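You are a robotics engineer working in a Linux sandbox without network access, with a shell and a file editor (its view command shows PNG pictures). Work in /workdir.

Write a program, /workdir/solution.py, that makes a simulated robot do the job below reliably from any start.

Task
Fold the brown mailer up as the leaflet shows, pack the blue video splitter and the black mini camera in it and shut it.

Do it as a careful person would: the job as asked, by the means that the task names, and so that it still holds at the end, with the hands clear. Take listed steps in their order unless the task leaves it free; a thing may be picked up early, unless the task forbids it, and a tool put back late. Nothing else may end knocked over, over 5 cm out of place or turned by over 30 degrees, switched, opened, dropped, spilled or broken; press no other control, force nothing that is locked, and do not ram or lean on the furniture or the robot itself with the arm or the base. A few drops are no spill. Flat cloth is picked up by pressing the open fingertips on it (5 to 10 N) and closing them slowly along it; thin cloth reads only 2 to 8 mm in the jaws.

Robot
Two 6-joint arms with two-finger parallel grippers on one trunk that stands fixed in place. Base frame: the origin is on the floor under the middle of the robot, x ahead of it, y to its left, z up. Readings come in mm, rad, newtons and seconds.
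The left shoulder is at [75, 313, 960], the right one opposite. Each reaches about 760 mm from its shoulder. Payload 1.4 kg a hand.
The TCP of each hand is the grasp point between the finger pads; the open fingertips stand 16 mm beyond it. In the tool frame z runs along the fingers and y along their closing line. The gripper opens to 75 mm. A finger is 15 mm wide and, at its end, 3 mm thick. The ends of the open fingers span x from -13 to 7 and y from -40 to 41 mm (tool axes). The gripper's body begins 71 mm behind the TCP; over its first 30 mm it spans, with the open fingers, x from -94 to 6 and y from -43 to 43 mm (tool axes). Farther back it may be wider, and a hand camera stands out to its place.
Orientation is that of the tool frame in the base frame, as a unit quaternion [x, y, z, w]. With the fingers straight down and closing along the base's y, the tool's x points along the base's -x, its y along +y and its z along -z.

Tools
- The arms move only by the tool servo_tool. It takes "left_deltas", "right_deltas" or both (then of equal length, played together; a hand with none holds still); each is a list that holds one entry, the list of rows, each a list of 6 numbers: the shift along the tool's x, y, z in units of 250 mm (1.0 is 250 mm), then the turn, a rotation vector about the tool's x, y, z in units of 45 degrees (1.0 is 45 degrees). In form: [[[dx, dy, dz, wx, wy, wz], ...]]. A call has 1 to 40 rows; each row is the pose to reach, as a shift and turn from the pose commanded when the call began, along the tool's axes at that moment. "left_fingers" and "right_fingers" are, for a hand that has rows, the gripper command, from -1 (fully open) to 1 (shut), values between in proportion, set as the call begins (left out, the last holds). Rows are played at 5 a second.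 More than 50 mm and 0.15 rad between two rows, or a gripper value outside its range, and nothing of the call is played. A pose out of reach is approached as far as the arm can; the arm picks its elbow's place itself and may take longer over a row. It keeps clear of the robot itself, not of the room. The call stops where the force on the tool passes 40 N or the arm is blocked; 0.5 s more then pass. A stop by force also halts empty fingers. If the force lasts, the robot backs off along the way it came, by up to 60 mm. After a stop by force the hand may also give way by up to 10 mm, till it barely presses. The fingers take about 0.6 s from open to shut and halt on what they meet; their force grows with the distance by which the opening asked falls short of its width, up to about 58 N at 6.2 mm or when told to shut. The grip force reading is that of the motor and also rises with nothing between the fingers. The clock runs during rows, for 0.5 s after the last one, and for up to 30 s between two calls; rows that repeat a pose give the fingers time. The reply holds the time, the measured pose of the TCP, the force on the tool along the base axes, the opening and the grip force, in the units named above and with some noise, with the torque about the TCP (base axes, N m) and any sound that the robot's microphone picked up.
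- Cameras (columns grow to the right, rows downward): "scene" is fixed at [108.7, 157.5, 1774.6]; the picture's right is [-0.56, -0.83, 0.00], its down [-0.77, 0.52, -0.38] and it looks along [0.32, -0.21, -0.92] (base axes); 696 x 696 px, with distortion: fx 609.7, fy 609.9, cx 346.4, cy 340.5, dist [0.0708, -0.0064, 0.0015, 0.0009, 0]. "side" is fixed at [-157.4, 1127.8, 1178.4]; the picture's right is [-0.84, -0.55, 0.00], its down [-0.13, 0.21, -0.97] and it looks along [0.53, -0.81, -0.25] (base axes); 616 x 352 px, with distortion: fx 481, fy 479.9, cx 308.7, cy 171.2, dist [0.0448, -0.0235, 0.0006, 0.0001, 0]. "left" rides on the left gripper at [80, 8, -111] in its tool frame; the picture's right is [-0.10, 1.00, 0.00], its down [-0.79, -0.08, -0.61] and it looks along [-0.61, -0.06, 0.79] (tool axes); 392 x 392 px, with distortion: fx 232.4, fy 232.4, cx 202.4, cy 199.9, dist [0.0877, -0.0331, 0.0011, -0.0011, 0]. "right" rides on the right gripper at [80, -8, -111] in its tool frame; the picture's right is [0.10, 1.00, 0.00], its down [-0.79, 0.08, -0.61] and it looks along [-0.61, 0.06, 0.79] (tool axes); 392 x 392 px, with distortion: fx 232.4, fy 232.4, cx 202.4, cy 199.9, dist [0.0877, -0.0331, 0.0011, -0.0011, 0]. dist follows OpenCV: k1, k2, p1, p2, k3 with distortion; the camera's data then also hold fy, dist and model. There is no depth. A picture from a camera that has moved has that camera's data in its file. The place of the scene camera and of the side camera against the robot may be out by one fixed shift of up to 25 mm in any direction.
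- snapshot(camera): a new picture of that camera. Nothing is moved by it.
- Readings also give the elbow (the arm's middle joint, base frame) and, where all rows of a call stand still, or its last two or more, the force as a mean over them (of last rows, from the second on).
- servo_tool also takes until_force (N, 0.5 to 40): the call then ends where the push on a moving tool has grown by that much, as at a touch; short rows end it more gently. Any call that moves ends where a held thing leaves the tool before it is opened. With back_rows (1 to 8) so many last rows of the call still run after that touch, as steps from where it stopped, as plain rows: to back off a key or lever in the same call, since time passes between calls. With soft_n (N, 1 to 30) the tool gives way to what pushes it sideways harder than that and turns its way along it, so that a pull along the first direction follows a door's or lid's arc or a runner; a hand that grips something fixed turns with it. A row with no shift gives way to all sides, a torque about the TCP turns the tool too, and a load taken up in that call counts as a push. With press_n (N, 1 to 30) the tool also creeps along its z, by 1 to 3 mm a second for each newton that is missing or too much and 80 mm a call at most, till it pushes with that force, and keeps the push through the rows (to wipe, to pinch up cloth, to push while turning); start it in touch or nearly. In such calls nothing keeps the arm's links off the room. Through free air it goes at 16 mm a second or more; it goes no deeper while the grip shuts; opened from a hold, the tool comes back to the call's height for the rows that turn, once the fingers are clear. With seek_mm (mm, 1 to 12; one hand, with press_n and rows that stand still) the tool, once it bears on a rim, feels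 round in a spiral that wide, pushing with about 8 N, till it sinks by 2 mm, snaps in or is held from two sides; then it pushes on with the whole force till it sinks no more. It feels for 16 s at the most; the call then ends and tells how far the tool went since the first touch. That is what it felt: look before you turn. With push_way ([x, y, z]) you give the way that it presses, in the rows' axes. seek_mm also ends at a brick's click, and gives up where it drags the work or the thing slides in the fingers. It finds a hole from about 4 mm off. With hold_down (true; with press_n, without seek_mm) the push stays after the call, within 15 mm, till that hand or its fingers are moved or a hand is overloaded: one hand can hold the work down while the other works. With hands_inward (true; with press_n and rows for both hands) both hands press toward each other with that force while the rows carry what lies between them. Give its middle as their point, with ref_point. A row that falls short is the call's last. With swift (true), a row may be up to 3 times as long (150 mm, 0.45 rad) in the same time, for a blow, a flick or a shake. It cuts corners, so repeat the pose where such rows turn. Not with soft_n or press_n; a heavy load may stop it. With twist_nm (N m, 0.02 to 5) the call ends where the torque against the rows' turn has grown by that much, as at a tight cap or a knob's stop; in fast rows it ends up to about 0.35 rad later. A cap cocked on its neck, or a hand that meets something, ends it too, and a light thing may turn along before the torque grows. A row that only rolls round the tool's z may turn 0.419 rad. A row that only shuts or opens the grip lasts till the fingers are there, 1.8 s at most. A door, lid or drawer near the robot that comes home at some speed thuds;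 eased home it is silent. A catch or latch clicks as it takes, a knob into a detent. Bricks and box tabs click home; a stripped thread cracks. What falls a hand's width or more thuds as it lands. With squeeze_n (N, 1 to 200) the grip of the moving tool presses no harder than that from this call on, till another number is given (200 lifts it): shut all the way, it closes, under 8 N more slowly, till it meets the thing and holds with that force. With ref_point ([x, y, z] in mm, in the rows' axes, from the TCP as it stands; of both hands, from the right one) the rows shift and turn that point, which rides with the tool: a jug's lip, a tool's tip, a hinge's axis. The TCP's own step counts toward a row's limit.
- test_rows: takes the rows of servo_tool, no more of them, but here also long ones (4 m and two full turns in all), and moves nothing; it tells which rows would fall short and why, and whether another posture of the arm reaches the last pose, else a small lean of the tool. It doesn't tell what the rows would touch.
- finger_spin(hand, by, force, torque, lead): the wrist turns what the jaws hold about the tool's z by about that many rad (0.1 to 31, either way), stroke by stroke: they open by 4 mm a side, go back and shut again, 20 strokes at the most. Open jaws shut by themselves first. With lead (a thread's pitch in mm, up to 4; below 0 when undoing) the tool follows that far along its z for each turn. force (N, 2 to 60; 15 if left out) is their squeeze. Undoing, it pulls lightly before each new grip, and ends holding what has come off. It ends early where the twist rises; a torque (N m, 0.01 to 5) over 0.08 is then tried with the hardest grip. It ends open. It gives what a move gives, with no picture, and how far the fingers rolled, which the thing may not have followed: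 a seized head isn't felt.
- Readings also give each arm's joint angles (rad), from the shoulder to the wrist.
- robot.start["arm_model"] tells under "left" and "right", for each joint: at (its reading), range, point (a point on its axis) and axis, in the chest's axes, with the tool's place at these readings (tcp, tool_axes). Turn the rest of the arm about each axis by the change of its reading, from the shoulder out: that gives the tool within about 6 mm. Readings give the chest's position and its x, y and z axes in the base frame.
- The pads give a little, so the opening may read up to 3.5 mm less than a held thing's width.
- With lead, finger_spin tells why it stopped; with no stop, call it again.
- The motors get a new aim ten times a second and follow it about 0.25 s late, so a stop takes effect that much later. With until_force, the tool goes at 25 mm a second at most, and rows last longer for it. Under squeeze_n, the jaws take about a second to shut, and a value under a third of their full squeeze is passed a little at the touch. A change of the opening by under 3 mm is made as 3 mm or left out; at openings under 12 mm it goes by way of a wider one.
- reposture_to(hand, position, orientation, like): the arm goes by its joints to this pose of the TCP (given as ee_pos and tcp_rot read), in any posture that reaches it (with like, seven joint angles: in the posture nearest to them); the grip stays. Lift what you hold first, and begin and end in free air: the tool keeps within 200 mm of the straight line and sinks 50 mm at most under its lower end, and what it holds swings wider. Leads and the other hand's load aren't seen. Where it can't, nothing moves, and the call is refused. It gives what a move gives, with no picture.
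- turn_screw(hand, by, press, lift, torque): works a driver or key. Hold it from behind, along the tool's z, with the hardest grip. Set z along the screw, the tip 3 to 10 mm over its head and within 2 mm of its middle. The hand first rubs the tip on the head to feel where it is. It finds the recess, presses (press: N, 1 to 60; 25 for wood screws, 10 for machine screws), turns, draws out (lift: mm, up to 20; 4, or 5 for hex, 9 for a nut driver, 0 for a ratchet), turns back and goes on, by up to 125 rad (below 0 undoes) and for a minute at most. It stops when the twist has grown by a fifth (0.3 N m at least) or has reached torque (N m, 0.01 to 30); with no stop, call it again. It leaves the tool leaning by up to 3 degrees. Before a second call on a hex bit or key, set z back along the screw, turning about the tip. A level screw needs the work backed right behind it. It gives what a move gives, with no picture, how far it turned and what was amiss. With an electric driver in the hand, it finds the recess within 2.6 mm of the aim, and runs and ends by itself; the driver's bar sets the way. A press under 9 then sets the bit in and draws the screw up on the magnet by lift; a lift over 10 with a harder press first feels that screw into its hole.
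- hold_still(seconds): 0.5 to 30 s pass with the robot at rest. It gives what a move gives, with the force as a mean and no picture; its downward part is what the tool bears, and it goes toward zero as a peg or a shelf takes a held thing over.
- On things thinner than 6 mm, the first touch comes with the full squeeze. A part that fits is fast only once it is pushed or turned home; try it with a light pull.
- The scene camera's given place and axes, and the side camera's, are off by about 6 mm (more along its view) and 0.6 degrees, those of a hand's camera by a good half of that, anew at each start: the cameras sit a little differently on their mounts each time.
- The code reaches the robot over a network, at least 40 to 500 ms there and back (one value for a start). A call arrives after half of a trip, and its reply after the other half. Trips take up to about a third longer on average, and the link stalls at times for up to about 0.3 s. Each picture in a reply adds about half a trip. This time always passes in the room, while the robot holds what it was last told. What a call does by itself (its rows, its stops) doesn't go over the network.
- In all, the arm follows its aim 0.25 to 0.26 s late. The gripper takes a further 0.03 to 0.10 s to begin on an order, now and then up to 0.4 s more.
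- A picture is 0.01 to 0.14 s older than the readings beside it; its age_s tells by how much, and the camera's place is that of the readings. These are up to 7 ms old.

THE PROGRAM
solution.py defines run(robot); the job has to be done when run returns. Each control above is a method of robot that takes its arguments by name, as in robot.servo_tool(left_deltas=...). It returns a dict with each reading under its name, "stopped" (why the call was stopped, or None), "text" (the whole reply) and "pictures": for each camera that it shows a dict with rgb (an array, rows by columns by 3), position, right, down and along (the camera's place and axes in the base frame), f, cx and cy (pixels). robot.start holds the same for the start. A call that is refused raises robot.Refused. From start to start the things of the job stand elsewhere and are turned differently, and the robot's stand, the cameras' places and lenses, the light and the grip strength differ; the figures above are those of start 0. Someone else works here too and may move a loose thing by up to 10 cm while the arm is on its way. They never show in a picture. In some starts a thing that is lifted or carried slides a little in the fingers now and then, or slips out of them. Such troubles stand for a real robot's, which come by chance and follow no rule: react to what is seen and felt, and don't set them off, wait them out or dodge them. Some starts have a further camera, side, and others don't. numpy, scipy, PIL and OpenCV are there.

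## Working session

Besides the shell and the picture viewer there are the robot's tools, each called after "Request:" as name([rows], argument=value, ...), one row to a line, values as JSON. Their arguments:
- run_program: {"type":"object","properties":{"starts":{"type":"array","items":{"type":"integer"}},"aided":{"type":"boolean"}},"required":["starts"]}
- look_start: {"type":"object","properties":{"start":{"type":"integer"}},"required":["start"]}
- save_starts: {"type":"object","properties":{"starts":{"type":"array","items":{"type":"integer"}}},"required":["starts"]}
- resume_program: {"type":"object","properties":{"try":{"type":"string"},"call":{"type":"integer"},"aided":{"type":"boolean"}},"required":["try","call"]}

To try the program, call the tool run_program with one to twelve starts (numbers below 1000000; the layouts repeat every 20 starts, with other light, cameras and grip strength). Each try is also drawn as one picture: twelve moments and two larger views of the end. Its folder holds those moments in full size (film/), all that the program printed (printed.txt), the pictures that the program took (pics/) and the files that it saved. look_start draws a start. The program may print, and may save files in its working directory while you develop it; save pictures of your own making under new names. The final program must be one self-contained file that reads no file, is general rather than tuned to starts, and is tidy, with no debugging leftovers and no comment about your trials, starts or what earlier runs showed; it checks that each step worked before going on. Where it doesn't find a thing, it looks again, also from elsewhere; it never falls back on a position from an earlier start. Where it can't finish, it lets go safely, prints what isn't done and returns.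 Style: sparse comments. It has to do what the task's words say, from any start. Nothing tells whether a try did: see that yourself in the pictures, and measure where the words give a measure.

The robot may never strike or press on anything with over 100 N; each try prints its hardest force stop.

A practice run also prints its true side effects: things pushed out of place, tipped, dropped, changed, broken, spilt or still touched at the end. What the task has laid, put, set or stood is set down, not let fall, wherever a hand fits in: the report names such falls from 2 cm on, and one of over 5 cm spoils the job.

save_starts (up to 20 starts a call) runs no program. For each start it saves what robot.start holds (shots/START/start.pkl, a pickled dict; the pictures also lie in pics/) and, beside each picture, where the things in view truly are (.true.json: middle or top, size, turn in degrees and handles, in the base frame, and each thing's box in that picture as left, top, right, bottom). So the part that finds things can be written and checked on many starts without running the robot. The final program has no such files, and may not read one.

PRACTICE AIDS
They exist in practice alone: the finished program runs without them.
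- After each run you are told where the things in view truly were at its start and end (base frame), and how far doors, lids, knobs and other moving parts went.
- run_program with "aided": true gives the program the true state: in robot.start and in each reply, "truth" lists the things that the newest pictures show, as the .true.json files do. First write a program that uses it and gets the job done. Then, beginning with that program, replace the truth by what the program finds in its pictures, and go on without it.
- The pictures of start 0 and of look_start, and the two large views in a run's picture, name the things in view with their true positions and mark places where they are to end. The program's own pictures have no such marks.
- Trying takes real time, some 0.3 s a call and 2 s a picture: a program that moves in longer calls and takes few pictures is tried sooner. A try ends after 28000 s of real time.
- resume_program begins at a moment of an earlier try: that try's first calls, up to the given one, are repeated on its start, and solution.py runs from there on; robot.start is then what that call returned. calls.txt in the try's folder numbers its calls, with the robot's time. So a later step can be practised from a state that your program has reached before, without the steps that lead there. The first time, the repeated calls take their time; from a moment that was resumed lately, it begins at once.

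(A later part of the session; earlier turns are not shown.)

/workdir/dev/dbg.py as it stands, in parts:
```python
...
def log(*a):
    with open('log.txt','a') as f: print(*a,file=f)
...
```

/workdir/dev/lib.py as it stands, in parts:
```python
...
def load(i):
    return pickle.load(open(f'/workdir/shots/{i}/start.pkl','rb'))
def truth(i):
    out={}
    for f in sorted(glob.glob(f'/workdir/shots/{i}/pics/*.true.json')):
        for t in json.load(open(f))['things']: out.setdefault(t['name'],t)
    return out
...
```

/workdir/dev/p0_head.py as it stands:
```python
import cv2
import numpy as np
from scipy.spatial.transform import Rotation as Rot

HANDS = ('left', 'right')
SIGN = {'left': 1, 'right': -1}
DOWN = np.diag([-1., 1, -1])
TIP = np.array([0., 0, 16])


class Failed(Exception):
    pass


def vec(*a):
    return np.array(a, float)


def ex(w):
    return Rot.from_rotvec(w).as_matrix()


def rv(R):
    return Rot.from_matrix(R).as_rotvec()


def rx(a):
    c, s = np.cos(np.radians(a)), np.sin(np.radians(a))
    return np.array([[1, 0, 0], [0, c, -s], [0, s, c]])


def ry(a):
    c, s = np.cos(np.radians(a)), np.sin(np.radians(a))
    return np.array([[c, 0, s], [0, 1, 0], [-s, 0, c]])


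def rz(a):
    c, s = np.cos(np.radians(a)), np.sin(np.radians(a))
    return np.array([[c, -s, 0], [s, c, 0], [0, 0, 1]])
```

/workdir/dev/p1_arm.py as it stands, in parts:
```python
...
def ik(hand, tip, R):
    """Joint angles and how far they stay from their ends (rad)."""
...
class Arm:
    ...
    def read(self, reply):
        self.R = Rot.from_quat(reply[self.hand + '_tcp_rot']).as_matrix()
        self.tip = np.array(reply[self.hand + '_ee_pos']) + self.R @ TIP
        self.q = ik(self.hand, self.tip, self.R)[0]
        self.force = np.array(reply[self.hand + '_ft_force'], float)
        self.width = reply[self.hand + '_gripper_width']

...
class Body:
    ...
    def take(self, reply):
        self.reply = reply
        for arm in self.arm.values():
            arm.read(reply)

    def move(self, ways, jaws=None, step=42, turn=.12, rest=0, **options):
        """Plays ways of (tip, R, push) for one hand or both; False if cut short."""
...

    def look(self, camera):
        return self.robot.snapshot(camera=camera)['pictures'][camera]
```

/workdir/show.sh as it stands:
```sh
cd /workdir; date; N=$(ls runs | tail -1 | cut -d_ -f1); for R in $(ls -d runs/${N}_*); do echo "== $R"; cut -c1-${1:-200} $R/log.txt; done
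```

Request:
run_program(starts=[0,20,40,60], aided=true)

```text
start 0: the program ran to its end; ended at 57 s after 20 calls; force stops 0; side effects: post box back is still touched; picture: runs/008_start0/film.png
truly, at the start (base frame, mm): brown mailer middle [388.0, 78.0, 741.0], turned -107.0 degrees; blue video splitter middle [634.0, -148.0, 750.0], turned 117.0 degrees; brown mailer inside top [392.0, 77.0, 743.0], turned -107.0 degrees; black mini camera middle [640.0, 245.0, 751.0], turned -14.0 degrees; folded work shorts middle [408.0, 578.0, 764.0], turned -89.0 degrees; folded work shorts middle [402.0, 569.0, 748.0], turned -91.0 degrees; top tool cabinet drawer middle [551.0, -600.0, 872.0], slid to 0.0 (shut 0.0, open 375.0); second tool cabinet drawer middle [551.0, -600.0, 779.0], slid to 0.0 (shut 0.0, open 375.0); brown mailer left front ear middle [337.0, 230.0, 741.0], turned to -0.0 degrees (shut 90.0, open 0.0); brown mailer left inner wall middle [450.0, 286.0, 741.0], turned to 0.0 degrees (shut 90.0, open 0.0); brown mailer right inner wall middle [326.0, -129.0, 741.0], turned to 0.0 degrees (shut 90.0, open 0.0); brown mailer left wall top middle [439.0, 251.0, 741.0], turned to 0.0 degrees (shut 90.0, open 0.0); brown mailer left outer wall middle [428.0, 215.0, 741.0], turned to -0.0 degrees (shut 90.0, open 0.0); brown mailer right wall top middle [337.0, -94.0, 741.0], turned to 0.0 degrees (shut 90.0, open 0.0); third tool cabinet drawer middle [551.0, -600.0, 685.0], slid to 0.0 (shut 0.0, open 375.0)
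truly, at the end (base frame, mm): brown mailer middle [388.0, 78.0, 742.0], turned -107.0 degrees; blue video splitter middle [634.0, -148.0, 750.0], turned 117.0 degrees; brown mailer inside top [392.0, 77.0, 743.0], turned -107.0 degrees; black mini camera middle [640.0, 245.0, 751.0], turned -14.0 degrees; brown mailer left back ear middle [512.0, 175.0, 755.0], turned to 30.0 degrees (shut 90.0, open 0.0); brown mailer back wall middle [477.0, 52.0, 741.0], turned to 0.0 degrees (shut 90.0, open 0.0); brown mailer right back ear middle [438.0, -74.0, 742.0], turned to 0.1 degrees (shut 90.0, open 0.0); brown mailer left outer wall middle [428.0, 215.0, 742.0], turned to 0.0 degrees (shut 90.0, open 0.0); brown mailer right lid wing middle [530.0, -92.0, 742.0], turned to 0.1 degrees (shut 90.0, open 0.0); brown mailer left lid wing middle [600.0, 143.0, 742.0], turned to 0.1 degrees (shut 90.0, open 0.0); brown mailer lid middle [565.0, 26.0, 741.0], turned to 0.0 degrees (shut 90.0, open 0.0); brown mailer right outer wall middle [347.0, -58.0, 742.0], turned to 0.0 degrees (shut 90.0, open 0.0); brown mailer left wall top middle [439.0, 251.0, 742.0], turned to -0.0 degrees (shut 90.0, open 0.0); brown mailer right wall top middle [337.0, -94.0, 742.0], turned to -0.0 degrees (shut 90.0, open 0.0); brown mailer left inner wall middle [450.0, 286.0, 742.0], turned to -0.0 degrees (shut 90.0, open 0.0); brown mailer right inner wall middle [326.0, -129.0, 742.0], turned to -0.0 degrees (shut 90.0, open 0.0)
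truly, parts that move: top tool cabinet drawer slides from 0 (shut) to 375 (open) mm: 0 at the start, 0 to 0 on the way, 0 at the end; second tool cabinet drawer slides from 0 (shut) to 375 (open) mm: 0 at the start, 0 to 0 on the way, 0 at the end; brown mailer left front ear turns from 90 (shut) to 0 (open) degrees: -0 at the start, -0 to -0 on the way, -0 at the end; brown mailer left inner wall turns from 90 (shut) to 0 (open) degrees: 0 at the start, 0 to 0 on the way, -0 at the end; brown mailer right inner wall turns from 90 (shut) to 0 (open) degrees: 0 at the start, 0 to 0 on the way, -0 at the end; brown mailer left wall top turns from 90 (shut) to 0 (open) degrees: 0 at the start, 0 to 0 on the way, -0 at the end; brown mailer left outer wall turns from 90 (shut) to 0 (open) degrees: -0 at the start, -0 to -0 on the way, 0 at the end; brown mailer right wall top turns from 90 (shut) to 0 (open) degrees: 0 at the start, 0 to 0 on the way, -0 at the end

start 20: the program ran to its end; ended at 35 s after 15 calls; force stops 0; side effects: post box is still touched; picture: runs/008_start20/film.png
truly, at the start (base frame, mm): brown mailer middle [388.0, 78.0, 741.0], turned -107.0 degrees; blue video splitter middle [634.0, -148.0, 750.0], turned 117.0 degrees; brown mailer inside top [392.0, 77.0, 743.0], turned -107.0 degrees; black mini camera middle [640.0, 245.0, 751.0], turned -14.0 degrees; brown mailer left front ear middle [337.0, 230.0, 741.0], turned to -0.0 degrees (shut 90.0, open 0.0); brown mailer front wall middle [299.0, 105.0, 741.0], turned to 0.0 degrees (shut 90.0, open 0.0); brown mailer left outer wall middle [428.0, 215.0, 741.0], turned to -0.0 degrees (shut 90.0, open 0.0); brown mailer left wall top middle [439.0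, 251.0, 741.0], turned to 0.0 degrees (shut 90.0, open 0.0); top tool cabinet drawer middle [551.0, -600.0, 872.0], slid to 0.0 (shut 0.0, open 375.0); brown mailer left inner wall middle [450.0, 286.0, 741.0], turned to 0.0 degrees (shut 90.0, open 0.0); brown mailer right front ear middle [263.0, -21.0, 741.0], turned to -0.0 degrees (shut 90.0, open 0.0); second tool cabinet drawer middle [551.0, -600.0, 779.0], slid to 0.0 (shut 0.0, open 375.0); brown mailer left back ear middle [513.0, 178.0, 741.0], turned to 0.0 degrees (shut 90.0, open 0.0); brown mailer back wall middle [477.0, 52.0, 741.0], turned to -0.0 degrees (shut 90.0, open 0.0); brown mailer right outer wall middle [347.0, -58.0, 741.0], turned to -0.0 degrees (shut 90.0, open 0.0); brown mailer right inner wall middle [326.0, -129.0, 741.0], turned to 0.0 degrees (shut 90.0, open 0.0)
truly, at the end (base frame, mm): brown mailer middle [390.0, 79.0, 741.0], turned -107.0 degrees; blue video splitter middle [634.0, -148.0, 750.0], turned 117.0 degrees; brown mailer inside top [394.0, 77.0, 743.0], turned -107.0 degrees; black mini camera middle [640.0, 245.0, 751.0], turned -14.0 degrees; brown mailer right outer wall middle [347.0, -57.0, 742.0], turned to 0.0 degrees (shut 90.0, open 0.0); brown mailer right back ear middle [438.0, -74.0, 742.0], turned to 0.0 degrees (shut 90.0, open 0.0); brown mailer left front ear middle [342.0, 231.0, 742.0], turned to -0.0 degrees (shut 90.0, open 0.0); brown mailer front wall middle [301.0, 106.0, 742.0], turned to 1.2 degrees (shut 90.0, open 0.0); brown mailer right wall top middle [336.0, -93.0, 742.0], turned to -0.0 degrees (shut 90.0, open 0.0); brown mailer back wall middle [479.0, 51.0, 741.0], turned to 0.0 degrees (shut 90.0, open 0.0); brown mailer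 right front ear middle [263.0, -19.0, 742.0], turned to 0.0 degrees (shut 90.0, open 0.0); brown mailer right inner wall middle [325.0, -128.0, 742.0], turned to -0.0 degrees (shut 90.0, open 0.0); brown mailer left outer wall middle [433.0, 215.0, 742.0], turned to 0.1 degrees (shut 90.0, open 0.0); brown mailer left wall top middle [444.0, 250.0, 742.0], turned to -0.0 degrees (shut 90.0, open 0.0); brown mailer right lid wing middle [529.0, -94.0, 742.0], turned to 0.0 degrees (shut 90.0, open 0.0); brown mailer lid middle [566.0, 23.0, 742.0], turned to -0.0 degrees (shut 90.0, open 0.0)
truly, parts that move: brown mailer left front ear turns from 90 (shut) to 0 (open) degrees: -0 at the start, -0 to -0 on the way, -0 at the end; brown mailer front wall turns from 90 (shut) to 0 (open) degrees: 0 at the start, 0 to 1.3 on the way, 1.2 at the end; brown mailer left outer wall turns from 90 (shut) to 0 (open) degrees: -0 at the start, -0 to 0.1 on the way, 0.1 at the end; brown mailer left wall top turns from 90 (shut) to 0 (open) degrees: 0 at the start, 0 to 0 on the way, -0 at the end; top tool cabinet drawer slides from 0 (shut) to 375 (open) mm: 0 at the start, 0 to 0 on the way, 0 at the end; brown mailer left inner wall turns from 90 (shut) to 0 (open) degrees: 0 at the start, 0 to 0 on the way, -0 at the end; brown mailer right front ear turns from 90 (shut) to 0 (open) degrees: -0 at the start, -0 to -0 on the way, 0 at the end; second tool cabinet drawer slides from 0 (shut) to 375 (open) mm: 0 at the start, 0 to 0 on the way, 0 at the end

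start 40: the program ran to its end; ended at 23 s after 16 calls; force stops 0; side effects: post box is still touched; picture: runs/008_start40/film.png
truly, at the start (base frame, mm): brown mailer middle [388.0, 78.0, 741.0], turned -107.0 degrees; blue video splitter middle [634.0, -148.0, 750.0], turned 117.0 degrees; brown mailer inside top [392.0, 77.0, 743.0], turned -107.0 degrees; black mini camera middle [640.0, 245.0, 751.0], turned -14.0 degrees; folded work shorts middle [408.0, 578.0, 764.0], turned -89.0 degrees; folded work shorts middle [402.0, 569.0, 748.0], turned -91.0 degrees; top tool cabinet drawer middle [551.0, -600.0, 872.0], slid to 0.0 (shut 0.0, open 375.0); second tool cabinet drawer middle [551.0, -600.0, 779.0], slid to 0.0 (shut 0.0, open 375.0); brown mailer left inner wall middle [450.0, 286.0, 741.0], turned to 0.0 degrees (shut 90.0, open 0.0); brown mailer right inner wall middle [326.0, -129.0, 741.0], turned to 0.0 degrees (shut 90.0, open 0.0); brown mailer left front ear middle [337.0, 230.0, 741.0], turned to -0.0 degrees (shut 90.0, open 0.0); brown mailer left wall top middle [439.0, 251.0, 741.0], turned to 0.0 degrees (shut 90.0, open 0.0); third tool cabinet drawer middle [551.0, -600.0, 685.0], slid to 0.0 (shut 0.0, open 375.0); brown mailer right wall top middle [337.0, -94.0, 741.0], turned to 0.0 degrees (shut 90.0, open 0.0); brown mailer left outer wall middle [428.0, 215.0, 741.0], turned to -0.0 degrees (shut 90.0, open 0.0); brown mailer right outer wall middle [347.0, -58.0, 741.0], turned to -0.0 degrees (shut 90.0, open 0.0)
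truly, at the end (base frame, mm): brown mailer middle [388.0, 78.0, 741.0], turned -107.0 degrees; blue video splitter middle [634.0, -148.0, 750.0], turned 117.0 degrees; brown mailer inside top [392.0, 77.0, 743.0], turned -107.0 degrees; black mini camera middle [640.0, 245.0, 751.0], turned -14.0 degrees; brown mailer left inner wall middle [440.0, 254.0, 776.0], turned to 79.7 degrees (shut 90.0, open 0.0); brown mailer left wall top middle [439.0, 251.0, 742.0], turned to 9.2 degrees (shut 90.0, open 0.0); brown mailer right outer wall middle [347.0, -58.0, 741.0], turned to 0.0 degrees (shut 90.0, open 0.0); brown mailer left outer wall middle [428.0, 215.0, 741.0], turned to 0.0 degrees (shut 90.0, open 0.0); brown mailer front wall middle [299.0, 105.0, 741.0], turned to 0.0 degrees (shut 90.0, open 0.0); brown mailer back wall middle [477.0, 52.0, 741.0], turned to 0.0 degrees (shut 90.0, open 0.0); brown mailer right front ear middle [263.0, -22.0, 742.0], turned to 0.0 degrees (shut 90.0, open 0.0); brown mailer right back ear middle [438.0, -74.0, 741.0], turned to 0.0 degrees (shut 90.0, open 0.0); brown mailer right wall top middle [337.0, -94.0, 742.0], turned to -0.0 degrees (shut 90.0, open 0.0); brown mailer left back ear middle [513.0, 178.0, 742.0], turned to 0.0 degrees (shut 90.0, open 0.0); brown mailer left front ear middle [337.0, 230.0, 742.0], turned to 0.0 degrees (shut 90.0, open 0.0); brown mailer right inner wall middle [326.0, -129.0, 742.0], turned to -0.0 degrees (shut 90.0, open 0.0)
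truly, parts that move: top tool cabinet drawer slides from 0 (shut) to 375 (open) mm: 0 at the start, 0 to 0 on the way, 0 at the end; second tool cabinet drawer slides from 0 (shut) to 375 (open) mm: 0 at the start, 0 to 0 on the way, 0 at the end; brown mailer left inner wall turns from 90 (shut) to 0 (open) degrees: 0 at the start, 0 to 154.2 on the way, 79.7 at the end; brown mailer right inner wall turns from 90 (shut) to 0 (open) degrees: 0 at the start, 0 to 0 on the way, -0 at the end; brown mailer left front ear turns from 90 (shut) to 0 (open) degrees: -0 at the start, -0 to -0 on the way, 0 at the end; brown mailer left wall top turns from 90 (shut) to 0 (open) degrees: 0 at the start, 0 to 25.8 on the way, 9.2 at the end; third tool cabinet drawer slides from 0 (shut) to 375 (open) mm: 0 at the start, 0 to 0 on the way, 0 at the end; brown mailer right wall top turns from 90 (shut) to 0 (open) degrees: 0 at the start, 0 to 0 on the way, -0 at the end

start 60: the program ran to its end; ended at 11 s after 7 calls; force stops 0; side effects: post box is still touched; post box right side is still touched; picture: runs/008_start60/film.png
truly, at the start (base frame, mm): brown mailer middle [388.0, 78.0, 741.0], turned -107.0 degrees; blue video splitter middle [634.0, -148.0, 750.0], turned 117.0 degrees; brown mailer inside top [392.0, 77.0, 743.0], turned -107.0 degrees; black mini camera middle [640.0, 245.0, 751.0], turned -14.0 degrees; brown mailer left front ear middle [337.0, 230.0, 741.0], turned to -0.0 degrees (shut 90.0, open 0.0); brown mailer left outer wall middle [428.0, 215.0, 741.0], turned to -0.0 degrees (shut 90.0, open 0.0); brown mailer front wall middle [299.0, 105.0, 741.0], turned to 0.0 degrees (shut 90.0, open 0.0); brown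 mailer left wall top middle [439.0, 251.0, 741.0], turned to 0.0 degrees (shut 90.0, open 0.0); top tool cabinet drawer middle [551.0, -600.0, 872.0], slid to 0.0 (shut 0.0, open 375.0); brown mailer left inner wall middle [450.0, 286.0, 741.0], turned to 0.0 degrees (shut 90.0, open 0.0); brown mailer left back ear middle [513.0, 178.0, 741.0], turned to 0.0 degrees (shut 90.0, open 0.0); brown mailer back wall middle [477.0, 52.0, 741.0], turned to -0.0 degrees (shut 90.0, open 0.0); second tool cabinet drawer middle [551.0, -600.0, 779.0], slid to 0.0 (shut 0.0, open 375.0); brown mailer right front ear middle [263.0, -21.0, 741.0], turned to -0.0 degrees (shut 90.0, open 0.0); brown mailer right outer wall middle [347.0, -58.0, 741.0], turned to -0.0 degrees (shut 90.0, open 0.0); brown mailer left lid wing middle [600.0, 143.0, 741.0], turned to 0.0 degrees (shut 90.0, open 0.0)
truly, at the end (base frame, mm): brown mailer middle [397.0, 46.0, 741.0], turned -95.0 degrees; blue video splitter middle [638.0, -150.0, 750.0], turned 115.0 degrees; brown mailer inside top [401.0, 45.0, 743.0], turned -95.0 degrees; black mini camera middle [640.0, 245.0, 751.0], turned -14.0 degrees; brown mailer right outer wall middle [383.0, -96.0, 742.0], turned to 0.0 degrees (shut 90.0, open 0.0); brown mailer left outer wall middle [410.0, 188.0, 742.0], turned to 0.0 degrees (shut 90.0, open 0.0); brown mailer right back ear middle [476.0, -94.0, 742.0], turned to 0.1 degrees (shut 90.0, open 0.0); brown mailer right wall top middle [380.0, -133.0, 742.0], turned to 0.0 degrees (shut 90.0, open 0.0); brown mailer left wall top middle [414.0, 225.0, 742.0], turned to -0.0 degrees (shut 90.0, open 0.0); brown mailer left back ear middle [500.0, 168.0, 742.0], turned to 0.0 degrees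 (shut 90.0, open 0.0); brown mailer left front ear middle [318.0, 185.0, 742.0], turned to 0.0 degrees (shut 90.0, open 0.0); brown mailer right inner wall middle [376.0, -170.0, 742.0], turned to 0.0 degrees (shut 90.0, open 0.0); brown mailer right front ear middle [293.0, -76.0, 742.0], turned to 0.0 degrees (shut 90.0, open 0.0); brown mailer left inner wall middle [417.0, 261.0, 742.0], turned to -0.0 degrees (shut 90.0, open 0.0); brown mailer back wall middle [490.0, 37.0, 741.0], turned to 0.0 degrees (shut 90.0, open 0.0); brown mailer front wall middle [304.0, 54.0, 742.0], turned to 0.1 degrees (shut 90.0, open 0.0)
truly, parts that move: brown mailer left front ear turns from 90 (shut) to 0 (open) degrees: -0 at the start, -0 to -0 on the way, 0 at the end; brown mailer left outer wall turns from 90 (shut) to 0 (open) degrees: -0 at the start, -0 to -0 on the way, 0 at the end; brown mailer front wall turns from 90 (shut) to 0 (open) degrees: 0 at the start, 0 to 0.1 on the way, 0.1 at the end; brown mailer left wall top turns from 90 (shut) to 0 (open) degrees: 0 at the start, 0 to 0 on the way, -0 at the end; top tool cabinet drawer slides from 0 (shut) to 375 (open) mm: 0 at the start, 0 to 0 on the way, 0 at the end; brown mailer left inner wall turns from 90 (shut) to 0 (open) degrees: 0 at the start, 0 to 0 on the way, -0 at the end; brown mailer left back ear turns from 90 (shut) to 0 (open) degrees: 0 at the start, 0 to 0 on the way, 0 at the end; brown mailer back wall turns from 90 (shut) to 0 (open) degrees: -0 at the start, -0 to -0 on the way, 0 at the end
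```

```bash
sh /workdir/show.sh
```

```text
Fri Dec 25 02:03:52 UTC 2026
== runs/008_start0
pre 4.8 l [-164.2   89.5  120.8] e [ 1.8 -0.5  0.8] F [-0.3 -4.8  0.3] w0  @388,78,-107
above 6.5 l [-169.2   85.9   13.6] e [-0.2 -2.1  0.1] F [ 1.2 -2.5  1. ] w0  @388,78,-107
land 8.0 l [-168.5   82.    -0.1] e [ 0.5 -6.  -0.1] F [ 0.3 -1.3  6.1] w0  @388,78,-107
slide 9.4 l [-159.6   83.1    0.7] e [ 0.4 -4.9  0.7] F [-4.3  2.2  3. ] w0  @388,78,-107
load 10.5 l [-157.4   83.3    0.8] e [ 2.2 -4.7  0.8] F [-7.8 -0.1  2.9] w0  @388,78,-107
l20 12.2 l [-156.    83.6   14.1] e [-1.8 -4.4 -3.7] F [-7.7  3.7 -1.8] w0 lbe=13 @388,78,-107
lift 14.3 l [-134.8   83.3   45.9] e [-11.9  -4.7  -3.2] F [-6.   1.5  5.7] w0 lbe=55 @388,78,-107
rel 16.4 l [-169.2   89.6   42.8] e [-1.8  1.6  1. ] F [ 1.  -3.3  0.8] w0 lbe=25 @388,78,-107
under 19.4 l [-88.5  89.4  27.9] e [-6.7  1.4  0.3] F [-1.9  3.3  0. ] w0 lbe=126 @388,78,-107
free 21.9 l [-162.7   88.    24.9] e [-3.3 -0.  -0.4] F [ 2.  -4.1  0.2] w0 lbe=64 @388,78,-107
a175 24.4 l [-75.7  87.1   6.8] e [-7.7 -0.9 -0.2] F [-2.5  2.5  8.6] w0 lbe=172 @388,78,-107
free 27.0 l [-148.1   88.2   30.6] e [-2.1  0.2  1.9] F [ 0.3 -0.1 -0.7] w0 lbe=90 @388,78,-107
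wait 34.0 l [-148.4   88.2   30.3] e [-2.5  0.2  1.6] F [ 1.6 -2.5  1. ] w0 lbe=90 @388,78,-107
a175 36.2 l [-73.9  86.2   7.2] e [-5.9 -1.8  0.2] F [-1.2 -4.4  6.5] w0 lbe=172 @388,78,-107
wait 45.1 l [-73.7  86.3   7.2] e [-5.7 -1.7  0.2] F [-1.  -2.1  7.1] w0 lbe=172 @388,78,-107
free 47.6 l [-148.    87.4   28.6] e [-2.1 -0.6 -0.1] F [ 0.2 -3.   0.1] w0 lbe=103 @388,78,-107
rev 51.1 l [-121.1   86.5   28.6] e [ 2.9 -1.5 -4.2] F [ 0.9 -0.8  1.9] w0 lbe=56 @388,78,-107
free 52.7 l [-77.7  89.2  26.2] e [ 0.5  1.2 -0.6] F [-0.3 -2.8  1.2] w0 lbe=83 @388,78,-107
rev0 54.4 l [-137.7   85.     2.4] e [ 5.3 -3.  -0.6] F [1.3 2.  7.5] w0  @388,78,-107
free 56.7 l [-76.5  88.8  28.6] e [1.6 0.8 1.7] F [-0.4 -2.5  0.6] w0 lbe=30 @388,78,-107
== runs/008_start20
pre 4.6 l [ -40.  -136.6  158.3] e [-0.   0.4 -1.7] F [-0.6 -0.6  0.2] w0  @388,78,-107
above 6.6 l [ -38.7 -140.3   12. ] e [ 1.3 -1.3 -1.5] F [-0.6  0.9  1.9] w0  @388,78,-107
land 8.2 l [ -38.8 -139.9    0.5] e [ 1.2 -0.9  0.5] F [-1.2 -1.7  6.3] w0  @388,78,-107
slide 10.0 l [ -40.4 -133.2    0.7] e [-0.4 -3.2  0.2] F [ 0.1 -4.   2.3] w0  @388,78,-107
load 11.4 l [ -39.3 -132.3    0.9] e [0.7 0.9 0.4] F [-0.8 -1.6 -0.4] w0  @388,78,-107
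l20 13.1 l [-24.8 -73.3  28.3] e [15.2 54.6  2.8] F [ 0.6 -1.  -1.7] w0  @390,78,-107
lift 15.3 l [-29.7 -52.4  60.9] e [10.3 31.6 -8.4] F [-0.9 -4.8  0. ] w0  @390,78,-107
rel 17.5 l [ -39.1 -142.2   60.7] e [0.9 0.1 1.6] F [-0.2  4.8 -1.6] w0  @390,79,-107
under 23.7 l [-71.  -51.7  50.5] e [-1.  -1.7 -0.7] F [-0.2 -3.3  0.7] w0  @390,79,-107
a130 25.1 l [-70.4 -28.4  39.2] e [-0.4 -2.8 -0.6] F [ 0.1 -2.8 -0.6] w0  @390,79,-107
   TEXT ['the left forearm leant on something, up to 6 N']
a175 26.9 l [-68.3 -17.8   1.7] e [ 1.7 -9.8 -6.3] F [ 0.2 -3.9  4. ] w0  @390,79,-107
free 29.5 l [ -70.9 -101.8   42.7] e [-0.9 -0.4  0.2] F [ 0.1  2.4 -0.3] w0  @390,79,-107
wait 34.4 l [ -70.8 -102.    42.6] e [-0.8 -0.6  0.1] F [ 0.3  1.4 -1.7] w0  @390,79,-107
== runs/008_start40
pre 4.6 l [-259.3    1.8  121.6] e [2.7 1.8 1.6] F [ 1.4 -3.9 -0.8] w0  @388,78,-107
above 6.1 l [-258.    -0.3   13.3] e [ 1.5 -0.3 -0.2] F [-0.1  0.6  1.4] w0  @388,78,-107
land 7.3 l [-257.9   -0.5   -1.3] e [ 1.6 -0.5 -1.3] F [-1.9  2.2  4.1] w0  @388,78,-107
slide 8.7 l [-249.5    0.5   -0.6] e [1.  0.5 0.7] F [-4.4  2.5  2.7] w0  @388,78,-107
load 9.5 l [-247.6   -0.    -0.7] e [ 1.9 -0.   0.6] F [-8.5  0.9 -0.4] w0  @388,78,-107
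l20 10.9 l [-243.     0.2   23.4] e [0.5 0.2 1.6] F [-8.3  2.1 -0.5] w0 liw=10 lwt=10 @388,78,-107
lift 12.7 l [-205.6    0.9   62.9] e [-8.1  0.9 -1. ] F [-6.1  4.8  4.6] w0 liw=58 lwt=12 @388,78,-107
rel 14.6 l [-260.3   -0.3   53. ] e [-2.7 -0.3  0.2] F [ 1.2 -4.4  0.6] w0 liw=26 @388,78,-107
under 17.1 l [-205.4    0.    48.8] e [-7.6  0.   1.2] F [-4.   2.9  0. ] w0 liw=58 lwt=12 @388,78,-107
a100 18.1 l [-179.8    0.2   49.2] e [-8.9  0.2 -0.7] F [-2.9  3.3 -0.1] w0 liw=79 low=4 lwt=13 @388,78,-107
a130 19.2 l [-154.5    0.8   40.3] e [-7.9  0.8  1.8] F [-2.6  0.4  0.8] w0 liw=115 low=5 lwt=13 @388,78,-107
a155 20.2 l [-138.5    0.8   20.6] e [-5.6  0.8 -0.1] F [-1.3 -0.3  1.9] w0 liw=147 lwt=12 @388,78,-107
a180 21.0 l [-133.7    0.5    4.5] e [-5.7  0.5 -4.5] F [-1.8  1.   3.4] w0 liw=154 lwt=26 @388,78,-107
free 23.2 l [-223.6   -0.5   39.5] e [-1.2 -0.5 -1.6] F [ 1.8 -3.6  0.5] w0 liw=80 lwt=9 @388,78,-107
== runs/008_start60
pre 4.0 l [-95.7   0.2   1.8] e [-0.7  0.2 -1.2] F [ 1.2 -0.6  5.6] w0  @388,78,-107
pre 4.0 r [97.8 -2.1  2.6] e [ 2.8 -2.1 -0.4] F [0.7 0.  7.7] w0  @388,78,-107
drag 5.5 l [-104.9   13.4    2.7] e [-9.9 13.4 -0.3] F [-2.6  1.8  3.7] w0  @384,65,-103
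drag 5.5 r [86.4 -1.5  3.4] e [-8.6 -1.5  0.4] F [-1.5  1.1  1.5] w0  @384,65,-103
drag 6.9 l [-102.9   19.9    3.1] e [-7.9 19.9  0.1] F [-1.   4.8  3.1] w0  @378,50,-98
drag 6.9 r [84.4 -0.2  3.7] e [-10.6  -0.2   0.7] F [-0.3 -3.   5.5] w0  @378,50,-98
drag 7.7 l [-102.8   19.5    3. ] e [-7.8 19.5  0. ] F [-2.1  5.3  3.8] w0  @378,50,-98
drag 7.7 r [84.5 -0.2  3.6] e [-10.5  -0.2   0.6] F [-1.1 -2.1  4.6] w0  @378,50,-98
drag 9.2 l [-104.2  -11.9    2.8] e [ -9.2 -11.9  -0.2] F [-1.6 -4.4  5.5] w0  @381,48,-97
drag 9.2 r [ 90.2 -22.3   3.9] e [ -4.8 -22.3   0.9] F [ 0.2 -4.8  4.9] w0  @381,48,-97
drag 10.6 l [-103.2  -29.1    3. ] e [ -8.2 -29.1   0. ] F [-1.4 -8.   6.1] w0  @397,46,-95
drag 10.6 r [ 96.6 -27.8   4.8] e [  1.6 -27.8   1.8] F [ 1.9 -7.4  4.2] w0  @397,46,-95
```

```bash
cd /workdir; cut -c1-160 runs/008_start40/calls.txt; ls runs/008_start40 runs/008_start40/film runs/008_start40/pics; python3 - <<'E'
import pickle
for s in (0,20,40,60):
    R=pickle.load(open(f'/workdir/runs/008_start{s}/log.pkl','rb')); print(s,[(r['r']['time_s'],round(r['wall'])) for r in R][::3], R[-1]['r']['time_s'], round(R[-1]['wall']))
E
```

```text
1 4.6 s servo_tool
2 6.1 s servo_tool
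3 7.3 s servo_tool
4 8.7 s servo_tool
5 9.5 s servo_tool
6 10.9 s servo_tool
7 12.7 s servo_tool
8 14.6 s servo_tool
9 14.7 s snapshot
10 17.1 s servo_tool
11 18.1 s servo_tool
12 19.2 s servo_tool
13 20.2 s servo_tool
14 21.0 s servo_tool
15 23.2 s servo_tool
16 23.3 s snapshot
runs/008_start40:
calls.txt
film
film.png
log.pkl
log.txt
pics
printed.txt
solution.py

runs/008_start40/film:
00_0s.png
01_6s.png
02_6s.png
03_13s.png
04_13s.png
05_18s.png
06_18s.png
07_23s.png
08_23s.png
09_23s.png
10_23s.png
11_23s.png

runs/008_start40/pics:
000_left.json
000_left.png
000_right.json
000_right.png
000_scene.json
000_scene.png
000_side.json
000_side.png
011_left.json
011_left.png
020_scene.json
020_scene.png
0 [(4.8, 7), (9.4, 17), (14.3, 28), (21.9, 44), (36.2, 69), (52.7, 98)] 56.7 105
20 [(4.6, 7), (10.0, 19), (15.3, 31), (23.7, 47), (29.5, 60)] 34.4 73
40 [(4.6, 7), (8.7, 19), (12.7, 30), (17.1, 42), (20.2, 51), (23.2, 61)] 23.2 61
60 [(4.0, 7), (7.7, 20), (10.6, 32)] 10.6 32
```

View /workdir/runs/008_start20/film.png

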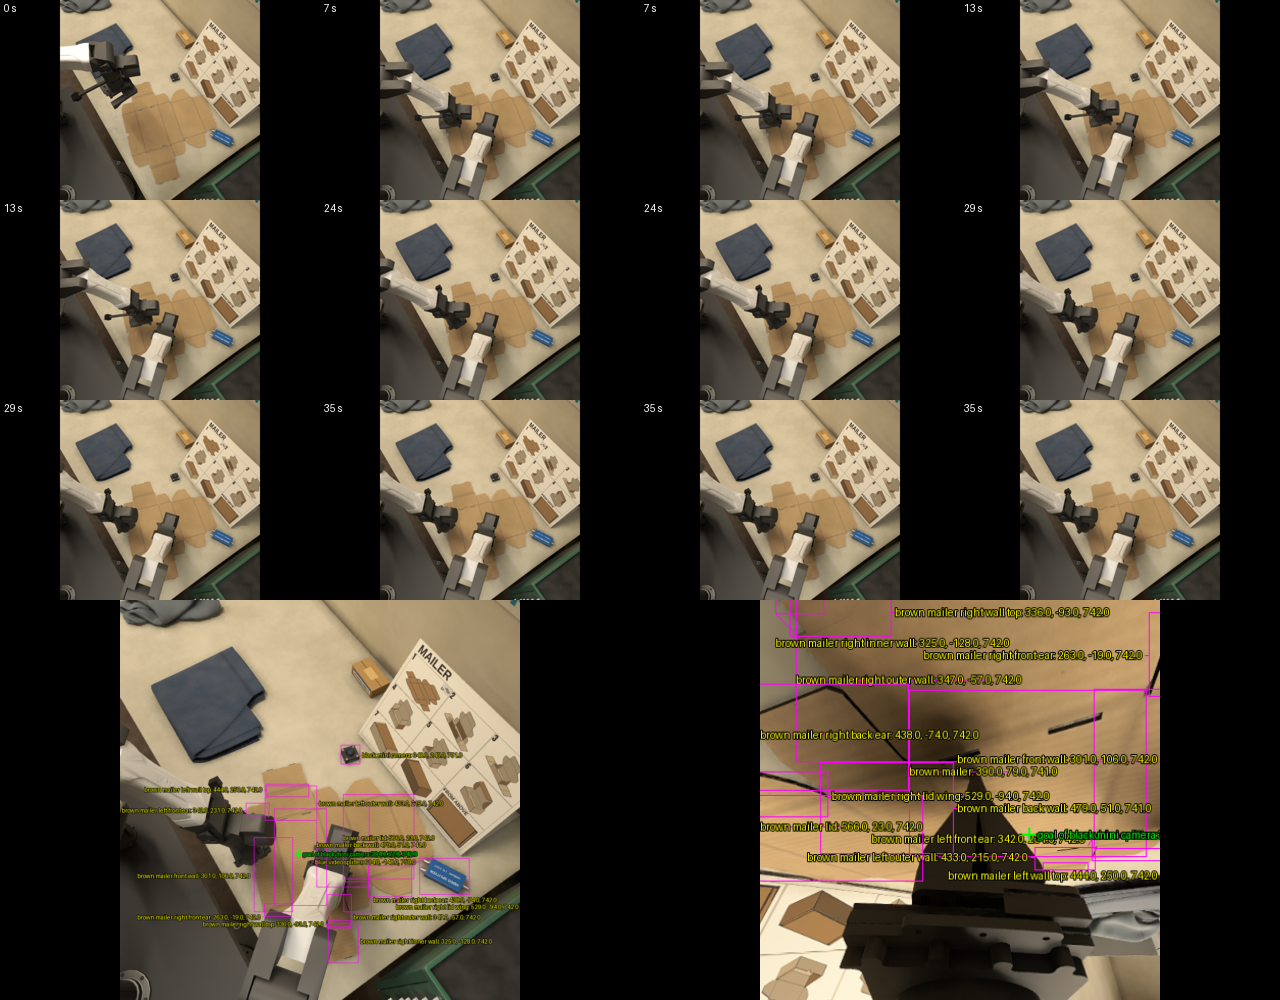

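```bash
cd /workdir/dev; cat > p3_job.py <<'E'


# ---------------------------------------------------------------- the job

U, V, Z = np.eye(3)
SIDE = {'left': -1, 'right': 1}
OTHER = {'left': 'right', 'right': 'left'}


def stance(h, yaw=0, front=0, out=0):
    """Hand orientation in the mailer's frame: camera turned outward, hand leaning to the front and outward."""
    s = SIDE[h]
    return ry(s * out) @ rx(front) @ rz(s * yaw - 90) @ np.diag([1., -1, -1])


def spoke(way, angle):
    return way * np.cos(np.radians(angle)) + Z * np.sin(np.radians(angle))


class Job:
    def __init__(self, robot):
        self.robot, self.body = robot, Body(robot)
        self.arm = self.body.arm
        self.origin, self.turn = np.zeros(3), np.eye(3)

    def world(self, p, O, f=(0, 0, 0), *own):
        return (self.origin + self.turn @ np.array(p, float), self.turn @ O, self.turn @ np.array(f, float), *own)

    def tip(self, h):
        return self.turn.T @ (self.arm[h].tip - self.origin)

    def aim(self, h):
        p, R, _ = self.arm[h].aim
        return self.turn.T @ (p - self.origin), self.turn.T @ R

    def go(self, ways, jaws=None, **options):
        return self.body.move({h: [self.world(*w) for w in way] for h, way in ways.items()}, jaws, **options)

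    def lean(self, h, points, yaw=0, out=0, least=0):
        """The least lean to the front at which the hand reaches all these points."""
        margin = lambda front: min(ik(h, *self.world(p, stance(h, yaw, front, out))[:2])[1] for p in points)
        leans = range(least, 56, 4)
        return next((a for a in leans if margin(a) > .12), max(leans, key=margin))

    def up(self, h, z=100):
        p, O = self.aim(h)
        return [((p[0], p[1], max(z, p[2])), O)]

    def press_way(self, h, u, v, O, force=18, z=100):
        return self.up(h, z) + [((u, v, z), O), ((u, v, 15), O), ((u, v, 3), O, -force * Z, 8)]

    def lift_edge(self, h, hinge, way, length, O, force=7, gap=7, upto=70):
        """Lands beside a flat panel, leans on its edge and raises it by friction."""
        hinge = vec(*hinge)
        spot = hinge + way * (length + gap)
        self.go({h: [(spot + 12 * Z, O)]})
        self.go({h: [(spot - 1.5 * Z, O, -2 * Z, 6)]})
        hinge[2] = self.tip(h)[2]
        self.go({h: [(hinge + way * (length - 2), O, -3 * way - 2.5 * Z, 3)]})
        reach = (self.tip(h) - hinge) @ way
        self.go({h: [(hinge + way * (reach + 1), O, -4 * way - 2.5 * Z, 4), (hinge + way * (reach - 2), O, -force * way - 2 * Z, 3)]})
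        reach = (self.tip(h) - hinge) @ way
        row = lambda a: (hinge + spoke(way, a) * (reach - 2), O,
                         -force * spoke(way, a) + spoke(way, a + 90) * min(force / 4.5, a / 10))
        self.go({h: [row(a) for a in (3, 8, 14, 20)]}, step=8)
        held = np.linalg.norm(self.tip(h) - hinge) > reach - 14
        if held:
            self.go({h: [row(a) for a in np.linspace(28, upto, 6)]}, step=12)
        end = self.tip(h)
        self.go({h: [(end + 3 * Z, O), (end + 14 * Z + 8 * way, O), (hinge + way * (length + 12) + Z * length * .85, O)]}, step=20)
        return held

    def crease_back_ear(self, h):
        s, o = SIDE[h], OTHER[h]
        hinge, way = vec(105 * s, 88, 0), s * U
        front = self.lean(h, [(172 * s, 88, 90), (65 * s, 88, 90)], out=10, least=4)
        O = lambda out: stance(h, 0, front, out)
        hold = stance(o, 15, self.lean(o, [(-55 * s, 35, 100)], 15, 12), 12)
        self.go({h: self.up(h) + [((170 * s, 88, 90), O(5))], o: self.press_way(o, -55 * s, 35, hold)}, {h: 0, o: 0})
        self.lift_edge(h, hinge, way, 57, O(5))
        P = lambda a, out=20, r=36: (hinge + r * spoke(way, a), O(out))
        self.go({h: [((170 * s, 88, 10), O(20)), P(15, r=50), P(40, r=42), P(70), P(100), P(130, 10), P(155, 5),
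                     ((66 * s, 88, 7), O(5), -4 * Z)]}, step=20, rest=6)
        self.go({h: [P(150, 5), P(120, 10), P(95, 10, 45), ((115 * s, 88, 90), O(10))]}, step=25)

    def ear_pose(self, h, wall, front):
        """The hand on a back ear, with the back wall at this angle."""
        O = stance(h, 0, front)
        return vec(105 * SIDE[h], 59, 1.5) + 52 * spoke(V, 46 + wall) + 10 * O[:, 2], O

    def take_ear(self, h, wall, front, also=None):
        p, O = self.ear_pose(h, wall, front)
        self.go({h: self.up(h) + [(p - 65 * O[:, 2], O), (p, O)], **(also or {})}, {h: 45})
        self.go({h: [(p, O)]}, {h: 0}, squeeze_n=12, rest=4)

    def square_up(self):
        front = self.lean('right', [(105, 95, 90)], least=0)
        hold = stance('left', 0, self.lean('left', [(-35, 5, 100)], out=5, least=8), 5)
        self.take_ear('right', 0, front, {'left': self.press_way('left', -35, 5, hold, 20)})
        pull = lambda a, f: (*self.ear_pose('right', a, front + a / 5), f * spoke(V, 136 + a))
        self.go({'right': [pull(a, 6) for a in (12, 25, 40, 55, 70)]}, step=12, rest=4)
        self.go({'right': [pull(55, 0), pull(38, -1)]}, step=12)
        self.locate()
        self.take_ear('left', 38, self.lean('left', [(-105, 65, 110)], least=8))
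        ends = {h: self.aim(h) for h in HANDS}
        yaw = np.degrees(np.arctan2(self.turn[1, 0], self.turn[0, 0]))
        start, goal = self.origin.copy(), vec(max(self.origin[0], 385), self.origin[1] + 10, 740)
        ways = {h: [] for h in HANDS}
        for k in np.linspace(.25, 1, 4):
            self.origin, self.turn = start + (goal - start) * k, rz(yaw + (-90 - yaw) * k)
            for h in HANDS:
                ways[h].append(self.world(*ends[h]))
        self.body.move(ways, step=15, turn=.06, rest=2)
        self.go({}, {h: 45 for h in HANDS}, rest=2)
        self.go({h: [(ends[h][0] - 60 * ends[h][1][:, 2], ends[h][1])] for h in HANDS})

    def front_wall(self):
        h, o = 'left', 'right'
        O = lambda front: stance(h, 90, front, 5)
        hold = stance(o, 60, 5, 12)
        self.go({h: self.up(h, 110) + [((-110, -60, 110), O(0)), ((-35, -135, 60), O(4))],
                 o: self.up(o, 110) + [((105, 10, 110), hold)] * 3 + [((40, 25, 100), hold), ((40, 25, 15), hold), ((40, 25, 3), hold, -20 * Z, 8)]},
                {h: 0, o: 0}, squeeze_n=200)
        self.lift_edge(h, (-35, -59, 0), -V, 71, O(4), force=10, gap=self.gap)
        hinge = vec(-75, -59, 0)
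        hold = stance(o, 60, 5, 18)
        self.go({h: [((-75, -142, 50), O(8))], o: [((40, 25, 20), hold), ((60, 25, 20), hold), ((60, 25, 3), hold, -18 * Z, 8)]})
        P = lambda a, front=10, out=10, r=52: (hinge + r * spoke(-V, a), stance(h, 90, front, out), 3 * spoke(-V, a + 90))
        self.go({h: [((-75, -138, 10), O(8)), P(20, r=62), P(45, r=56), P(70), P(100, 15), P(130, 15, 15)]}, step=20)
        self.go({h: [P(130, 15, 15)] * 4 + [P(150, 10, 15), ((-75, -8, 8), stance(h, 90, 5, 15), -7 * Z)],
                 o: [((60, 25, 40), hold), ((110, -10, 130), hold), ((170, -20, 130), hold)]}, step=25)
        self.body.wait(6)
        self.go({h: [P(150, 10)[:2], P(120)[:2], P(95)[:2], P(80, r=62)[:2], ((-75, -80, 110), O(10))]}, step=25)

    def front_ear(self, h):
        s, o = SIDE[h], OTHER[h]
        hold = stance(o, 90, 0, 18)
        grip = vec(-70 * s, -59, 36)
        hinge = vec(105 * s, -59, 38)
        O = stance(h, 15, 0, 10)
        P = lambda a, r=40: (hinge + r * vec(s * np.cos(np.radians(a)), np.sin(np.radians(a)), 0), O)
        self.go({o: self.up(o, 110) + [(grip + (0, 5, 74), hold), (grip + 4 * V, hold)],
                 h: self.up(h, 110) + [(P(-45, 50)[0] + 72 * Z, O)]}, {o: 60, h: 0})
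        self.go({o: [(grip, hold)]}, {o: 0}, rest=3)
        self.go({o: [(grip, hold, -10 * Z)], h: [P(-45, 50)]})
        self.go({h: [P(a) for a in (-15, 15, 45, 75, 105, 135, 155)] + [((66 * s, -52, 38), stance(h, 0, 0, 10), -3 * V)]}, step=20, rest=6)
        self.go({h: [P(150), P(120), P(95, 45), (P(90, 45)[0] + 72 * Z, O)]}, step=25)
        self.go({o: [(grip, hold)]}, {o: 50}, rest=1)
        self.go({o: [(grip + 74 * Z, hold)]})

    def hold_back_wall(self):
        front = self.lean('right', [(105, 65, 110)], least=10)
        hold = stance('left', 0, 22, 3)
        self.take_ear('right', 38, front, {'left': self.press_way('left', -35, -8, hold, 20, 110)})
        self.go({'right': [(*self.ear_pose('right', a, f), 5 * spoke(V, 136 + a)) for a, f in ((50, 20), (65, 30), (80, 38), (92, 40))]}, step=12)
        self.go({'right': [(*self.ear_pose('right', 92, 40), -14 * Z)]}, {'right': 0}, squeeze_n=200, rest=2)

    def side_wall(self, h):
        s = SIDE[h]
        v, way = -15, s * U
        O = lambda out, front=18: stance(h, 0, front, out)
        self.go({h: self.up(h, 110) + [((200 * s, v - 10, 110), O(5)), ((260 * s, v, 50), O(5, 10))]}, {h: 0})
        self.lift_edge(h, (180 * s, v, 0), way, 72.5, O(5, 10), upto=68)
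        foot, top = vec(108 * s, v, 0), vec(105 * s, v, 68)
        P = lambda a, r, out=20: (foot + r * spoke(way, a), O(out))
        self.go({h: [((262 * s, v, 10), O(20)), P(6, 135), P(14, 118), P(30, 110), P(50, 108), P(70, 108, 15), P(90, 108, 5)]}, step=20)
        self.go({h: [(vec(128 * s, v, 104), O(0))]}, {h: 75}, rest=1)
        lead = lambda b, width, r=40: (top + r * spoke(-way, 90 - b) + way * (width / 2 + 1), O(0))
        self.go({h: [lead(b, 75) for b in (45, 65, 85)]}, step=15)
        self.go({h: [lead(b, 75) for b in (100, 112)]}, step=15)
        self.go({h: [lead(128, 50)]}, {h: 50}, step=8)
        self.go({h: [lead(150, 28)]}, {h: 28}, step=8)
        self.go({h: [((105 * s, v, 28), O(0))]}, {h: 0}, rest=3)
E
python3 - <<'E'
s=open('/workdir/dev/p1_arm.py').read()
if 'def wait' not in s:
    s=s.replace("    def look(self, camera):","    def wait(self, seconds):\n        self.take(self.robot.hold_still(seconds=seconds))\n\n    def look(self, camera):")
    open('/workdir/dev/p1_arm.py','w').write(s)
E
cat > dbg.py <<'E'
import os,time,pickle,sys
np.set_printoptions(precision=0, suppress=True, linewidth=200)
def log(*a):
    with open('log.txt','a') as f: print(*a,file=f)
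def startno():
    import re
    return int(re.search(r'start(\d+)',os.getcwd()).group(1))
def variant(): return startno()//20
REC=[]; T0=time.time(); JOB=[]; CALLS=[0]
def things(r):
    t=r.get('truth',[]); return t['things'] if isinstance(t,dict) else t
def angles(r):
    return ' '.join(sorted(f"{''.join(w[0] for w in t['name'].split()[2:])}={t['now']:.0f}" for t in things(r) if 'mailer' in t['name'] and 'now' in t and abs(t['now'])>2.5))+' '+' '.join(f"@{t['centre'][0]:.0f},{t['centre'][1]:.0f},{t['yaw']:.0f}"+(f" tilt {t['tilt']}" if t.get('tilt') else '') for t in things(r) if t['name']=='brown mailer')
def v3(a): return ','.join('%.0f'%x for x in a)
class Spy:
    def __init__(s,r): s.r=r; s.start=r.start; s.Refused=r.Refused
    def __getattr__(s,n):
        f=getattr(s.r,n)
        def g(**k):
            r=f(**k); CALLS[0]+=1
            REC.append(dict(n=CALLS[0],call=n,args={a:b for a,b in k.items() if 'deltas' not in a},r={a:b for a,b in r.items() if a!='pictures'},wall=time.time()-T0,
                 frame=(JOB[0].origin.copy(),JOB[0].turn.copy()) if JOB else None))
            if r.get('text'):
                extra=[l for l in r['text'].split('\n') if l and not l.startswith(('left_','right_','chest','time_s','left joints','right joints','stops so far','picture'))]
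                if extra and n!='snapshot': log('   TEXT',[e[:150] for e in extra])
            return r
        return g
def where():
    f=sys._getframe(2)
    while f.f_code.co_name in('go','move','_m','wait','_w'): f=f.f_back
    return f.f_code.co_name[:10]+':'+str(f.f_lineno-f.f_code.co_firstlineno)
def line(b,hands):
    J=JOB[0]; o=[]
    for h in hands:
        A=b.arm[h]; o.append(f"{h[0].upper()} {v3(J.turn.T@(A.tip-J.origin))} e{v3(J.turn.T@(A.tip-A.aim[0]))} F{v3(J.turn.T@A.force)} w{A.width:.0f}")
    return f"#{CALLS[0]} {b.reply['time_s']:.0f}s "+' | '.join(o)+' '+angles(b.reply)
_move=Body.move
def _m(self,ways,jaws=None,**k):
    ok=_move(self,ways,jaws,**k)
    log(where(),line(self,[h for h in HANDS if h in ways or h in (jaws or {})]))
    return ok
Body.move=_m
_wait=Body.wait
def _w(self,s):
    _wait(self,s); log('wait',line(self,[]))
Body.wait=_w
def mark(job,name):
    st=dict(calls=CALLS[0],job={k:v for k,v in job.__dict__.items() if k not in('robot','body','arm','eyes')},arms={h:dict(a.__dict__) for h,a in job.arm.items()})
    pickle.dump(st,open(f'state_{name}.pkl','wb')); pickle.dump(REC,open('log.pkl','wb'))
    log('==',name,'call',CALLS[0],'wall %.0f'%(time.time()-T0))
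def restore(job,path):
    st=pickle.load(open(path,'rb')); CALLS[0]=st['calls']; job.__dict__.update(st['job'])
    for h,a in st['arms'].items(): job.arm[h].__dict__.update(a)
def true_frame(job):
    m=[t for t in things(job.body.reply) if t['name']=='brown mailer']
    if m: job.origin=vec(m[0]['centre'][0],m[0]['centre'][1],740); job.turn=rz(m[0]['yaw'])
def stages(robot,todo,resume=None):
    job=Job(Spy(robot)); JOB.append(job); names=[n for n,f in todo]; k=0
    if resume and 'dry' not in os.getcwd():
        restore(job,f'/workdir/runs/{resume[0]}/state_{resume[1]}.pkl'); k=names.index(resume[1])
    try:
        for n,f in todo[k:]:
            mark(job,n); f(job)
    finally: mark(job,'end')
E
cat > m1.py <<'E'
Job.locate=true_frame
def run(robot):
    Job.gap=(3,5,3,6)[variant()%4]
    def S(f,*a):
        def g(j): j.locate(); f(j,*a)
        return g
    def peek(j): j.body.look('scene'); j.body.wait(.5)
    stages(robot,[('earL',S(Job.crease_back_ear,'left')),('earR',S(Job.crease_back_ear,'right')),('square',S(Job.square_up)),('p1',peek),
      ('front',S(Job.front_wall)),('p2',peek),('feL',S(Job.front_ear,'left')),('feR',S(Job.front_ear,'right')),('p3',peek),('back',S(Job.hold_back_wall)),('p4',peek),('sideL',S(Job.side_wall,'left')),('p5',peek)])
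E
cat > dry.py <<'E'
import sys,os,pickle,numpy as np,json,copy
sys.path.insert(0,'/workdir/dev')
from lib import load,truth
src=open('/workdir/solution.py').read(); G={}
exec(src,G); Rot=G['Rot']; ik=G['ik']; fk=G['fk']
class Fake:
    Refused=Exception
    def __init__(s,i):
        s.start=load(i%20); s.tr=list(truth(i%20).values()); s.start['truth']=s.tr; s.n=0; s.t=0
        s.P={h:(np.array(s.start[h+'_ee_pos']),Rot.from_quat(s.start[h+'_tcp_rot']).as_matrix()) for h in('left','right')}
    def rep(s):
        r=dict(s.start); r["text"]=""; r["stopped"]=None; r['time_s']=round(s.t,1)
        J=G['JOB'][0]
        for h,a in J.arm.items(): p,R,_=a.aim; r[h+'_ee_pos']=list(p-R[:,2]*16); r[h+'_tcp_rot']=list(Rot.from_matrix(R).as_quat())
        m=[t for t in s.tr if t['name']=='brown mailer'][0]; m['centre']=list(J.origin); m['yaw']=np.degrees(np.arctan2(J.turn[1,0],J.turn[0,0]))
        return r
    def servo_tool(s,**k):
        s.n+=1; f=sys._getframe(1)
        while f.f_code.co_name in('g','move','_m','go'): f=f.f_back
        tag=f.f_code.co_name+':'+str(f.f_lineno-f.f_code.co_firstlineno)
        for h in('left','right'):
            if h+'_deltas' in k:
                p0,R0=s.P[h]; worst=(9,None); plat=999
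                for i,row in enumerate(k[h+'_deltas'][0]):
                    p=p0+R0@np.array(row[:3])*250; R=R0@Rot.from_rotvec(np.array(row[3:])*np.pi/4).as_matrix()
                    q,m=ik(h,p+R[:,2]*16,R)
                    if m<worst[0]: worst=(m,i,np.round(q,2),np.round(p))
                    s.P[h]=(p,R)
                    pts=p+np.array([(100,0,-100),(100,0,-130),(6,43,-71),(6,-43,-71),(-94,43,-71),(-94,-43,-71),(6,43,-101),(6,-43,-101)])@R.T
                    plat=min(plat,np.hypot(np.maximum(pts[:,0]-163,0),np.maximum(pts[:,2]-855,0)).min())
                if worst[0]<.03: print('  ',tag,h,'margin %.2f'%worst[0],'row',*map(lambda a:np.round(a,2).tolist(),worst[1:]))
                if plat<15: print('  ',tag,h,'platform %.0f'%plat)
                n=len(k[h+'_deltas'][0])
        s.t+=n*.2+.8
        return s.rep()
    def snapshot(s,camera): return s.rep()|{'pictures':{camera:None}}
    def hold_still(s,seconds): s.t+=seconds; return s.rep()
for i in map(int,sys.argv[1:]):
    d=f'/tmp/dry_start{i}'; os.makedirs(d,exist_ok=True); os.chdir(d); open('log.txt','w'); G['JOB'].clear()
    f=Fake(i); G['run'](f); print('start',i,'time',round(f.t),'calls',f.n)
E
cat p0_head.py p1_arm.py p3_job.py dbg.py m1.py > ../solution.py; python3 dry.py 0 2 3 4 1 10 16 15
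```

```text
start 0 time 169 calls 74
   take_ear:2 left platform 0
   take_ear:2 left platform 5
start 2 time 167 calls 74
start 3 time 168 calls 74
start 4 time 169 calls 74
start 1 time 170 calls 74
start 10 time 168 calls 74
start 16 time 169 calls 74
start 15 time 169 calls 74
```

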